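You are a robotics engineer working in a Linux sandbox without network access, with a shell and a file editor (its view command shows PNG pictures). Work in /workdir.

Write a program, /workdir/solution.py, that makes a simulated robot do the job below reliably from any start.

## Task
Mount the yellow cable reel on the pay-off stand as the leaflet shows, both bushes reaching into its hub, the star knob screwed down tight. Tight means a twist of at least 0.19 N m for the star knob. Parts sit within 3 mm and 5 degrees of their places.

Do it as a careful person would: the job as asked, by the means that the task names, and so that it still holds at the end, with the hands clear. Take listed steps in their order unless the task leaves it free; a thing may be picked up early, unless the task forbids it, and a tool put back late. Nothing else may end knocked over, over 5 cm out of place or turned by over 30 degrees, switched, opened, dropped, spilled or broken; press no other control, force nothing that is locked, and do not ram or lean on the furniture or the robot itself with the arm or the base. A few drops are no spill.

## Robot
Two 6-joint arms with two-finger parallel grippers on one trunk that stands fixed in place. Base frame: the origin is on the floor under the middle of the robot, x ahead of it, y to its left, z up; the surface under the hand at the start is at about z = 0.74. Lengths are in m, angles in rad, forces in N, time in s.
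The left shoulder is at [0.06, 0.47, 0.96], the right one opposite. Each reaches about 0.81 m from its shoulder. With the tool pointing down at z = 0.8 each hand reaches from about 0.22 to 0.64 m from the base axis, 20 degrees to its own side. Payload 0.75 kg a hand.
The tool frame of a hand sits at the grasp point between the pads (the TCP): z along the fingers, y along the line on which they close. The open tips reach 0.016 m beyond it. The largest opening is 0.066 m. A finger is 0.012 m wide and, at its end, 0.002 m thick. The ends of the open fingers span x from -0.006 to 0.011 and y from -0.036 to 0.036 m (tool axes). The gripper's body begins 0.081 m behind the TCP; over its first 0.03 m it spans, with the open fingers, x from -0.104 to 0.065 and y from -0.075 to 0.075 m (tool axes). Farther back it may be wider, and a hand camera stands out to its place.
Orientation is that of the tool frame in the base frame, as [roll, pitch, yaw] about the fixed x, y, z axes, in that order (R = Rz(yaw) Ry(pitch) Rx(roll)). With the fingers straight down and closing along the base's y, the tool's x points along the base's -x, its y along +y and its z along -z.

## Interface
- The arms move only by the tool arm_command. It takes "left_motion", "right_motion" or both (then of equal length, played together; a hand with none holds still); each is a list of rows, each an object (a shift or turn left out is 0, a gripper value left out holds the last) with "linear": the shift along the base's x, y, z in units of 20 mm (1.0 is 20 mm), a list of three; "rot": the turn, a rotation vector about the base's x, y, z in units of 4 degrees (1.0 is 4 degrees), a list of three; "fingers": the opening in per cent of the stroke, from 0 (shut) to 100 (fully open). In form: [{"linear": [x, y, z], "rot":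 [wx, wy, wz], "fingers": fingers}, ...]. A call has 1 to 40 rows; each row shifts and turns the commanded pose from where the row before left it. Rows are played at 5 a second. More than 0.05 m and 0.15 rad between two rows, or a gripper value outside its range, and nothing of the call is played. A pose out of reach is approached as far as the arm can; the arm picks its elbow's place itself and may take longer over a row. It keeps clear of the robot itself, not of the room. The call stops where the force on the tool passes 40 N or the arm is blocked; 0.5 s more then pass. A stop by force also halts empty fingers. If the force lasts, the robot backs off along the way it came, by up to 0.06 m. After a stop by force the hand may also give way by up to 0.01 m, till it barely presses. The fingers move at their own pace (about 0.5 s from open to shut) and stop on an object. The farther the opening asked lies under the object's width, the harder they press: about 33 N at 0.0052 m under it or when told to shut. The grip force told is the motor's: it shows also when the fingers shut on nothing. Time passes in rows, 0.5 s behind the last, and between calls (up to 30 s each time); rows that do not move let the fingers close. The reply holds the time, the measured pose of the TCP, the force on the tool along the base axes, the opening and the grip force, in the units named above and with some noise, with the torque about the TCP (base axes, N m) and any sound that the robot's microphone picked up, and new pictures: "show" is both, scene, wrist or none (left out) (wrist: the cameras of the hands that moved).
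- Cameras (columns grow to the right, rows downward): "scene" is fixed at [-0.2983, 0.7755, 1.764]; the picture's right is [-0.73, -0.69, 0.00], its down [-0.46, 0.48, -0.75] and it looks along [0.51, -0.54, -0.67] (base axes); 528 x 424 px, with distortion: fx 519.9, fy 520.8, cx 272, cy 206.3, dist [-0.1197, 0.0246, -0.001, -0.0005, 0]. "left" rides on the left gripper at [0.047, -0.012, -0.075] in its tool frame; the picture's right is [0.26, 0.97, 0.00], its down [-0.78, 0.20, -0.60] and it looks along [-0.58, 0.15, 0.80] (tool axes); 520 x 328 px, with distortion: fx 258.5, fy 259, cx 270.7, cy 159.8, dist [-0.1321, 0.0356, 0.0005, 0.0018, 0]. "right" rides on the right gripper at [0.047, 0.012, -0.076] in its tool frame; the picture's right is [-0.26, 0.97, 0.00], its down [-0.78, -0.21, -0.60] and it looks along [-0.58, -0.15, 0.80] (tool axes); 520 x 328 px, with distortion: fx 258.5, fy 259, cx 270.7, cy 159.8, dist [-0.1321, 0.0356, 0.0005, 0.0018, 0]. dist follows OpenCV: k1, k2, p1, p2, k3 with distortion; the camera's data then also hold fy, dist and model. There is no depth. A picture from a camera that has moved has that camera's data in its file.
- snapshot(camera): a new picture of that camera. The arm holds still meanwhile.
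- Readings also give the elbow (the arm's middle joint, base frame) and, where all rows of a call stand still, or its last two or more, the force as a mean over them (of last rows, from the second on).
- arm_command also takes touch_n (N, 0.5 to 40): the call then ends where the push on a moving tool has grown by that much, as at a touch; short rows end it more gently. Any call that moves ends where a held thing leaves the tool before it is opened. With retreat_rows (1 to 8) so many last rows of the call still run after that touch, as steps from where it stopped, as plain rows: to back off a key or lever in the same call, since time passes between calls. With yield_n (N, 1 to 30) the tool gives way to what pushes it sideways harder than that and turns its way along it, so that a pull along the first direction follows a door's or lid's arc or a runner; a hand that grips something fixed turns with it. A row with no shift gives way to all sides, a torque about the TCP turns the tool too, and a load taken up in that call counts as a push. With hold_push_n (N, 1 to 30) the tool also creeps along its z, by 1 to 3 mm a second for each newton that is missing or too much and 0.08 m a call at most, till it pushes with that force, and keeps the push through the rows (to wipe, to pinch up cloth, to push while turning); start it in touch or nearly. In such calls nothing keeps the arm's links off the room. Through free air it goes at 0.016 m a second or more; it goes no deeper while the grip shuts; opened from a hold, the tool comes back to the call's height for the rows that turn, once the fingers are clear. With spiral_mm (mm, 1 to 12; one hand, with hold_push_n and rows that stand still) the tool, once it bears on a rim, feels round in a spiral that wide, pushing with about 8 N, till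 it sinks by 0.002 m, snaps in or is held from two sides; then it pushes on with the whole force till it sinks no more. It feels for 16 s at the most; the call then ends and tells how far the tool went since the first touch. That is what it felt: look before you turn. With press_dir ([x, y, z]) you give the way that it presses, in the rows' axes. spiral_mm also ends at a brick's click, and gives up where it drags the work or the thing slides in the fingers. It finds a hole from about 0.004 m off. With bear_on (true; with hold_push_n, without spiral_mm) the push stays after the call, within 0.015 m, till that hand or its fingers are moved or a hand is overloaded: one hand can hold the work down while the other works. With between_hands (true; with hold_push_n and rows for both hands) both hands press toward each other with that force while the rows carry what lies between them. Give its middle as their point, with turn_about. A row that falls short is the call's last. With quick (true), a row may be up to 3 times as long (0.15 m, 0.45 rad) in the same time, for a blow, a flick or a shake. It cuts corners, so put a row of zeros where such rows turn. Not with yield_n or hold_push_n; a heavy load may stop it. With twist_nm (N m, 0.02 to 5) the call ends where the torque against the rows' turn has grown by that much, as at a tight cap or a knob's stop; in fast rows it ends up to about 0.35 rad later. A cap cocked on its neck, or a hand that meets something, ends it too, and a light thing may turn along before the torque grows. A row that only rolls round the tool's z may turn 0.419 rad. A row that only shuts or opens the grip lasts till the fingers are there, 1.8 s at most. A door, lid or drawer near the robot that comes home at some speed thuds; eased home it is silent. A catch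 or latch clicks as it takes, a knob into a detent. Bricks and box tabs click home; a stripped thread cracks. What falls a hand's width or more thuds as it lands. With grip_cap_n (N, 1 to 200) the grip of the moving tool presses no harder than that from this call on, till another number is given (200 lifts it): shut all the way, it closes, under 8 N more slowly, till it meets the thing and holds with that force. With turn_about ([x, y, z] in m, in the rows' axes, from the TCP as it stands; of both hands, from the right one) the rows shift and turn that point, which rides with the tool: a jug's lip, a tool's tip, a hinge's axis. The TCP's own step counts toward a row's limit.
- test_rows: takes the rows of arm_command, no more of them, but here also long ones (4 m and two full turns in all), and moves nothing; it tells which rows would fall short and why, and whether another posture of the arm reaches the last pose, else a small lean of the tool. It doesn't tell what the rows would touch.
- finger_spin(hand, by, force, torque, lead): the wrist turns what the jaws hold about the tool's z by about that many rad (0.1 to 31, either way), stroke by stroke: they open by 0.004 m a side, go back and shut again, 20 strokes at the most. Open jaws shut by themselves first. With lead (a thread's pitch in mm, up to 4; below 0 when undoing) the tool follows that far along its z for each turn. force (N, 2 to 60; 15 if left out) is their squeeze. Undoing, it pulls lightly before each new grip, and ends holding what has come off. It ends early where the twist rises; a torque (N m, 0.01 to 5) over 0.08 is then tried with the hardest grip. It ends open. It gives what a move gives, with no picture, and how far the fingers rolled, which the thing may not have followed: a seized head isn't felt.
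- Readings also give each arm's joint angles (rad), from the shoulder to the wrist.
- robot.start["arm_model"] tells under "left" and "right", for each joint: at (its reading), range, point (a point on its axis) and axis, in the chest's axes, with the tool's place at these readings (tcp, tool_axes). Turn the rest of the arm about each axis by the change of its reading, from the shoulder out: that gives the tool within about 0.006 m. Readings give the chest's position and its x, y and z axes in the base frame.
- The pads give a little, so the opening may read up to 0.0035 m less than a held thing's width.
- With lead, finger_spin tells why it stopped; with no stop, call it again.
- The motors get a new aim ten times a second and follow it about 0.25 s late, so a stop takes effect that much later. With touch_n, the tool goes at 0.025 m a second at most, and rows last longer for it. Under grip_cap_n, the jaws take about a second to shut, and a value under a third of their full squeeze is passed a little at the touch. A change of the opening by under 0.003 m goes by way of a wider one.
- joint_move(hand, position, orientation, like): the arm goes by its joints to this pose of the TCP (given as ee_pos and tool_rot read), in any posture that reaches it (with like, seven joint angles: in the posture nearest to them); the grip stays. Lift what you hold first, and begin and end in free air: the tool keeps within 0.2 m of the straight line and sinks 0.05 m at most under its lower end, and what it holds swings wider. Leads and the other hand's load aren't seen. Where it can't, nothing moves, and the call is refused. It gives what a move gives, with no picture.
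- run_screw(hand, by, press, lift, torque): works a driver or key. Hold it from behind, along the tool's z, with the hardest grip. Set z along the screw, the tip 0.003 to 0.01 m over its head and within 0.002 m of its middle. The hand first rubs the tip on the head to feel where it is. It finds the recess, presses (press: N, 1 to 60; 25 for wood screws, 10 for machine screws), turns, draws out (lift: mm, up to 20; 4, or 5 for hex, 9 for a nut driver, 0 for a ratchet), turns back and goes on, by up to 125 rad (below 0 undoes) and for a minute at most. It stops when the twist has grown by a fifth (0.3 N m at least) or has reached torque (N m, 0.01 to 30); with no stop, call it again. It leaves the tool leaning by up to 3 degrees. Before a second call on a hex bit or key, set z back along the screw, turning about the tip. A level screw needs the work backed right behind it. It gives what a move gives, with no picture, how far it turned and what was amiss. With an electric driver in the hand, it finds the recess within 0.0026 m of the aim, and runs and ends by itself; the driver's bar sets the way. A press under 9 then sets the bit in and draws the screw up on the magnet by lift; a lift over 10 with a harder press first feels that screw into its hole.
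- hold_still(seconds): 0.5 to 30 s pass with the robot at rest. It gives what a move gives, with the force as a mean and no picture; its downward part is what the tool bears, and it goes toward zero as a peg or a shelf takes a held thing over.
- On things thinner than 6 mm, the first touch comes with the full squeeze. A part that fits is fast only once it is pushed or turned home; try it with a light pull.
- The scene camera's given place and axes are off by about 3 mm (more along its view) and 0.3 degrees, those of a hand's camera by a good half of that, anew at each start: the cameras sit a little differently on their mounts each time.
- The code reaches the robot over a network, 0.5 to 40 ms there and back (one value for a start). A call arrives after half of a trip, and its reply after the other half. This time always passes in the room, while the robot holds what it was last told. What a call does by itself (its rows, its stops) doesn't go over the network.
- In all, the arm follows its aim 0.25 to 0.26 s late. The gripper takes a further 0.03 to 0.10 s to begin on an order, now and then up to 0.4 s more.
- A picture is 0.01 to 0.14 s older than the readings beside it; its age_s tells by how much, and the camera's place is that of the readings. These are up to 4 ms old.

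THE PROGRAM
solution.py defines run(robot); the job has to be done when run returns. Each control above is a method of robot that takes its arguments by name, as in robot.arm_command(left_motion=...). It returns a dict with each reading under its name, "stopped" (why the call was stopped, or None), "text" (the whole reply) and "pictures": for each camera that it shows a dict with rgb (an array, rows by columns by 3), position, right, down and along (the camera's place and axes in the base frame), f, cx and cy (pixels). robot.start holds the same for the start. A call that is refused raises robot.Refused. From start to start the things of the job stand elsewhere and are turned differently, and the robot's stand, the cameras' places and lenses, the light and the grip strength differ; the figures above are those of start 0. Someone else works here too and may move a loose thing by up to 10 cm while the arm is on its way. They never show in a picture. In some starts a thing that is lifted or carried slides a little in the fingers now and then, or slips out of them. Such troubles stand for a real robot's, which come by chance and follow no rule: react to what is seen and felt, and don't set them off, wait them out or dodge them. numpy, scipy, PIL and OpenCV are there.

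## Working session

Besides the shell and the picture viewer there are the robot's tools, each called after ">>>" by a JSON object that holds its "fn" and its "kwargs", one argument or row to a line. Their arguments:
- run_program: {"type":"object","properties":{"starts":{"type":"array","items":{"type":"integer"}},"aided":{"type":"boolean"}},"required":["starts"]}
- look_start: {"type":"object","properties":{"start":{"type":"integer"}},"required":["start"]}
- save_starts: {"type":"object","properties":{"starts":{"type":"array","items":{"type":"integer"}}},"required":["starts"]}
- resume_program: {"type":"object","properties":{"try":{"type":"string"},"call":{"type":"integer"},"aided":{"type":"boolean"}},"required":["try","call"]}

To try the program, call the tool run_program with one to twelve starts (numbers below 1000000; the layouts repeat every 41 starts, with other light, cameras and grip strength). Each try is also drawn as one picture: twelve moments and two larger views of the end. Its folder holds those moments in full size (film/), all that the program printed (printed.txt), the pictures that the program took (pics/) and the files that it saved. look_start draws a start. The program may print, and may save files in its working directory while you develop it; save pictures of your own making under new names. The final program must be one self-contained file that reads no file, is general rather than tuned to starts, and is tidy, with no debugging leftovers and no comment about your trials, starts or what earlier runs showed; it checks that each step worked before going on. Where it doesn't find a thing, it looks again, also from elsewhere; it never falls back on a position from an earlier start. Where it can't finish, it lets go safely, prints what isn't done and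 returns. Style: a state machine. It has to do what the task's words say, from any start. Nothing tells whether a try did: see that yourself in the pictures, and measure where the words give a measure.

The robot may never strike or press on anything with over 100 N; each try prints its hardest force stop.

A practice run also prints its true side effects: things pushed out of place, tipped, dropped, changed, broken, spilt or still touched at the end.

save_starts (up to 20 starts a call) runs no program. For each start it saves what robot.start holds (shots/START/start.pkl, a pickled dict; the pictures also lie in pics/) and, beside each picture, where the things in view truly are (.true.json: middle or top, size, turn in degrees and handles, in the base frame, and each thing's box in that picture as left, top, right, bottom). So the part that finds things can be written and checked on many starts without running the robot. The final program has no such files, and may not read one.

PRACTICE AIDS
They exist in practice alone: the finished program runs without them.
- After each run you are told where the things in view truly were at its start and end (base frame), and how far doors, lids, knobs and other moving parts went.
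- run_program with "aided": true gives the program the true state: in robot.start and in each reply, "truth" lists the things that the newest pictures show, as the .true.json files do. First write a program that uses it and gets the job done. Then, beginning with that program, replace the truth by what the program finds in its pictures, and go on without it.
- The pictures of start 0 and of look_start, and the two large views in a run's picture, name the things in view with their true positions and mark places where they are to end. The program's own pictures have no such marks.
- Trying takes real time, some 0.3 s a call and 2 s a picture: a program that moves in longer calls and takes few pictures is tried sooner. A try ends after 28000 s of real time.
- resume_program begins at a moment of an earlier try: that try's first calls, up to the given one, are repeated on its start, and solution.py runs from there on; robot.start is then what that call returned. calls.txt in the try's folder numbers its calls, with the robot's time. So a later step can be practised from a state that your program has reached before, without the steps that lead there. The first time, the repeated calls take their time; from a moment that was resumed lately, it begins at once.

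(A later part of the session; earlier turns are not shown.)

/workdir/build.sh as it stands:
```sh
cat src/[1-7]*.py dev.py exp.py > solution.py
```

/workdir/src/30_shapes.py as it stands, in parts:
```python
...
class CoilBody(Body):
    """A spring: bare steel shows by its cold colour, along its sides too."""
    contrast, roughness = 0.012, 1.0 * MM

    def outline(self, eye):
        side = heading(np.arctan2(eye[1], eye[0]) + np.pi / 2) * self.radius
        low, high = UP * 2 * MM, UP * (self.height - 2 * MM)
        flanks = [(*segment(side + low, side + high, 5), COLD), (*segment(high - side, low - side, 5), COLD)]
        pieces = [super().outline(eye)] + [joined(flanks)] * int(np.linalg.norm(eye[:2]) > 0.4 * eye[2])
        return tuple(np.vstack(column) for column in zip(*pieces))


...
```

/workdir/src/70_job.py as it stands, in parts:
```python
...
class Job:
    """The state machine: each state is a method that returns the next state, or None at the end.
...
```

>>> {"fn": "resume_program", "kwargs": {
  "try": "035_start10",
  "call": 293,
  "aided": true
}}

```text
start 10: the program crashed; ended at 460 s after 0 calls; force stops 0; side effects: none; picture: runs/036_start10/film.png
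truly, at the start (base frame, m): cork brake disc middle [0.466, -0.239, 0.744], turned -7.0 degrees; flanged bush middle [0.337, -0.29, 0.752], turned -123.0 degrees; yellow cable reel middle [0.476, 0.315, 0.773], turned 90.0 degrees; flanged bush middle [0.538, -0.099, 0.752], turned -101.0 degrees; brake spring middle [0.303, -0.164, 0.751], turned -86.0 degrees; star knob middle [0.392, -0.086, 0.752], turned -171.0 degrees
truly, at the end (base frame, m): cork brake disc middle [0.497, 0.07, 0.764], turned 59.0 degrees; flanged bush middle [0.299, 0.021, 0.752], turned -93.0 degrees; yellow cable reel middle [0.476, 0.315, 0.773], turned 90.0 degrees; flanged bush middle [0.294, 0.018, 0.776], turned -75.0 degrees; brake spring middle [0.303, -0.164, 0.751], turned -86.0 degrees; star knob middle [0.392, -0.086, 0.752], turned -171.0 degrees; pay-off leaflet middle [0.702, -0.002, 0.873], turned -91.0 degrees
Traceback (most recent call last):
  File "solution.py", line 1932, in run
    else: assert robot.start['t']<1,robot.start['t']
                 ^^^^^^^^^^^^^^^^^^
AssertionError: 459.7
```

```bash
cd /workdir; sed -i 's/contrast, roughness = 0.012, 1.0 \* MM/contrast, roughness = 0.008, 1.2 * MM/' src/30_shapes.py; sed -i 's/^RESUME=.*/RESUME=[]/' exp.py; cat >> exp.py <<'EOF'
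Job.start_knob=experiment
Job.next_part=property(lambda s:s.knob)
EOF
sh build.sh
```

```text
(no output)
```

>>> {"fn": "run_program", "kwargs": {
  "starts": [10,3,0,48],
  "aided": true
}}

```text
start 10: the program ran to its end; ended at 615 s after 454 calls; force stops 12, the hardest at 57 N; side effects: none; picture: runs/037_start10/film.png
truly, at the start (base frame, m): cork brake disc middle [0.466, -0.239, 0.744], turned -7.0 degrees; flanged bush middle [0.337, -0.29, 0.752], turned -123.0 degrees; yellow cable reel middle [0.476, 0.315, 0.773], turned 90.0 degrees; flanged bush middle [0.538, -0.099, 0.752], turned -101.0 degrees; brake spring middle [0.303, -0.164, 0.751], turned -86.0 degrees; star knob middle [0.392, -0.086, 0.752], turned -171.0 degrees
truly, at the end (base frame, m): cork brake disc middle [0.466, -0.239, 0.744], turned -7.0 degrees; flanged bush middle [0.337, -0.29, 0.752], turned -123.0 degrees; yellow cable reel middle [0.476, 0.315, 0.773], turned 90.0 degrees; flanged bush middle [0.538, -0.099, 0.752], turned -101.0 degrees; brake spring middle [0.303, -0.164, 0.751], turned -86.0 degrees; star knob middle [0.497, 0.07, 0.899], turned -174.0 degrees
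Trouble: the star knob is not where it was.
Trouble: the left hand cannot reach a pose on its way.
Trouble: the left hand cannot reach a pose on its way.
Trouble: the left hand cannot reach a pose on its way.
Trouble: the left arm was stopped: stopped in row 2 (left hand): the force on the tool passed its limit at 40 N (the readings are from after the stop); the commanded pose is now the measured one.
Trouble: the left arm was stopped: stopped in row 2 (left hand): the force on the tool passed its limit at 47 N (the readings are from after the stop); the commanded pose is now the measured one.
Trouble: the left arm was stopped: stopped in row 1 (left hand): the force on the tool passed its limit at 57 N (the readings are from after the stop); the commanded pose is now the measured one.
Trouble: the left arm was stopped: stopped in row 1 (left hand): the force on the tool passed its limit at 54 N (the readings are from after the stop); the commanded pose is now the measured one.
Trouble: the left arm was stopped: stopped in row 1 (left hand): the force on the tool passed its limit at 51 N (the readings are from after the stop); the commanded pose is now the measured one.
Trouble: the left arm was stopped: stopped in row 2 (left hand): the force on the tool passed its limit at 40 N (the readings are from after the stop); the commanded pose is now the measured one.
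Trouble: the left arm was stopped: stopped in row 2 (left hand): the force on the tool passed its limit at 47 N (the readings are from after the stop); the commanded pose is now the measured one.
Trouble: the left arm was stopped: stopped in row 2 (left hand): the force on the tool passed its limit at 52 N (the readings are from after the stop); the commanded pose is now the measured one.
Trouble: the left arm was stopped: stopped in row 3 (left hand): the force on the tool passed its limit at 41 N (the readings are from after the stop); the commanded pose is now the measured one.
Trouble: the left arm was stopped: stopped in row 3 (left hand): the force on the tool passed its limit at 40 N (the readings are from after the stop); the commanded pose is now the measured one.
Trouble: the left arm was stopped: stopped in row 3 (left hand): the force on the tool passed its limit at 40 N (the readings are from after the stop); the commanded pose is now the measured one.
Not done: cork disc, lower bush, reel, upper bush, spring, star knob.

start 3: the program ran to its end; ended at 641 s after 387 calls; force stops 3, the hardest at 46 N; side effects: none; picture: runs/037_start3/film.png
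truly, at the start (base frame, m): cork brake disc middle [0.405, -0.222, 0.744], turned -68.0 degrees; flanged bush middle [0.46, -0.483, 0.752], turned 21.0 degrees; yellow cable reel middle [0.525, 0.138, 0.773], turned 2.0 degrees; flanged bush middle [0.54, -0.219, 0.752], turned -73.0 degrees; brake spring middle [0.401, -0.368, 0.751], turned 80.0 degrees; star knob middle [0.606, -0.439, 0.752], turned 52.0 degrees
truly, at the end (base frame, m): cork brake disc middle [0.405, -0.222, 0.744], turned -68.0 degrees; flanged bush middle [0.46, -0.483, 0.752], turned 21.0 degrees; yellow cable reel middle [0.525, 0.138, 0.773], turned 2.0 degrees; flanged bush middle [0.54, -0.219, 0.752], turned -73.0 degrees; brake spring middle [0.401, -0.368, 0.751], turned 80.0 degrees; star knob middle [0.547, -0.08, 0.89], turned 23.0 degrees
Trouble: the star knob is not where it was.
Trouble: the right hand cannot reach a pose on its way.
Trouble: the right arm was stopped: stopped in row 6 (right hand): the force on the tool passed its limit at 40 N (the readings are from after the stop); the commanded pose is now the measured one.
Trouble: the right hand cannot reach a pose on its way.
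Trouble: the right arm was stopped: stopped in row 2 (right hand): the force on the tool passed its limit at 46 N (the readings are from after the stop); the commanded pose is now the measured one.
Trouble: the right arm was stopped: stopped in row 2 (right hand): the force on the tool passed its limit at 40 N (the readings are from after the stop); the commanded pose is now the measured one.
The star knob is turned down with a twist of 0.61 N m.
The reel is mounted and the star knob is tight.

start 0: the program ran to its end; ended at 431 s after 224 calls; force stops 0; side effects: none; picture: runs/037_start0/film.png
truly, at the start (base frame, m): cork brake disc middle [0.433, -0.043, 0.744], turned 145.0 degrees; flanged bush middle [0.446, -0.204, 0.752], turned -19.0 degrees; yellow cable reel middle [0.462, 0.325, 0.773], turned -90.0 degrees; flanged bush middle [0.331, -0.103, 0.752], turned -106.0 degrees; brake spring middle [0.261, 0.135, 0.751], turned -63.0 degrees; star knob middle [0.528, -0.14, 0.752], turned -21.0 degrees
truly, at the end (base frame, m): cork brake disc middle [0.433, -0.043, 0.744], turned 145.0 degrees; flanged bush middle [0.446, -0.204, 0.752], turned -19.0 degrees; yellow cable reel middle [0.462, 0.325, 0.773], turned -90.0 degrees; flanged bush middle [0.331, -0.103, 0.752], turned -106.0 degrees; star knob middle [0.397, 0.12, 0.89], turned 60.0 degrees; orbit crank middle [0.377, -0.765, 0.753], turned -90.0 degrees
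Trouble: the right hand cannot reach a pose on its way.
Trouble: the right arm was stopped: stopped in row 3 (right hand): the held thing left the tool; the commanded pose is now the measured one.
The star knob is turned down with a twist of 0.74 N m.
The reel is mounted and the star knob is tight.

start 48: the program ran to its end; ended at 1276 s after 952 calls; force stops 5, the hardest at 44 N; side effects: payoff knob is still touched; picture: runs/037_start48/film.png
truly, at the start (base frame, m): cork brake disc middle [0.426, -0.304, 0.744], turned -7.0 degrees; flanged bush middle [0.239, -0.066, 0.752], turned 25.0 degrees; yellow cable reel middle [0.337, 0.27, 0.773], turned -120.0 degrees; flanged bush middle [0.326, -0.147, 0.752], turned -82.0 degrees; brake spring middle [0.387, -0.084, 0.751], turned -141.0 degrees; star knob middle [0.451, -0.11, 0.752], turned -169.0 degrees; pay-off leaflet middle [0.651, 0.108, 0.873], turned -93.0 degrees
truly, at the end (base frame, m): flanged bush middle [0.239, -0.066, 0.752], turned 25.0 degrees; yellow cable reel middle [0.337, 0.27, 0.773], turned -120.0 degrees; flanged bush middle [0.326, -0.147, 0.752], turned -82.0 degrees; brake spring middle [0.387, -0.084, 0.751], turned -141.0 degrees; star knob middle [0.397, 0.07, 0.899], turned -175.0 degrees; pay-off leaflet middle [0.651, 0.108, 0.873], turned -93.0 degrees
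Trouble: the right hand cannot reach a pose on its way.
Trouble: the right arm was stopped: stopped in row 3 (right hand): the force on the tool passed its limit at 40 N (the readings are from after the stop); the commanded pose is now the measured one.
Trouble: the right arm was stopped: stopped in row 6 (right hand): the force on the tool passed its limit at 40 N (the readings are from after the stop); the commanded pose is now the measured one.
Trouble: the right hand cannot reach a pose on its way.
Trouble: the right arm was stopped: stopped in row 7 (right hand): the force on the tool passed its limit at 40 N (the readings are from after the stop); the commanded pose is now the measured one.
Trouble: the right hand cannot reach a pose on its way.
Trouble: the right hand cannot reach a pose on its way.
Trouble: the right hand cannot reach a pose on its way.
Trouble: the right hand cannot reach a pose on its way.
Trouble: the right arm was stopped: stopped in row 2 (right hand): the force on the tool passed its limit at 44 N (the readings are from after the stop); the commanded pose is now the measured one.
Trouble: the right arm was stopped: stopped in row 2 (right hand): the force on the tool passed its limit at 40 N (the readings are from after the stop); the commanded pose is now the measured one.
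Trouble: the star knob is not between the fingers.
The star knob is not on the spindle.
```

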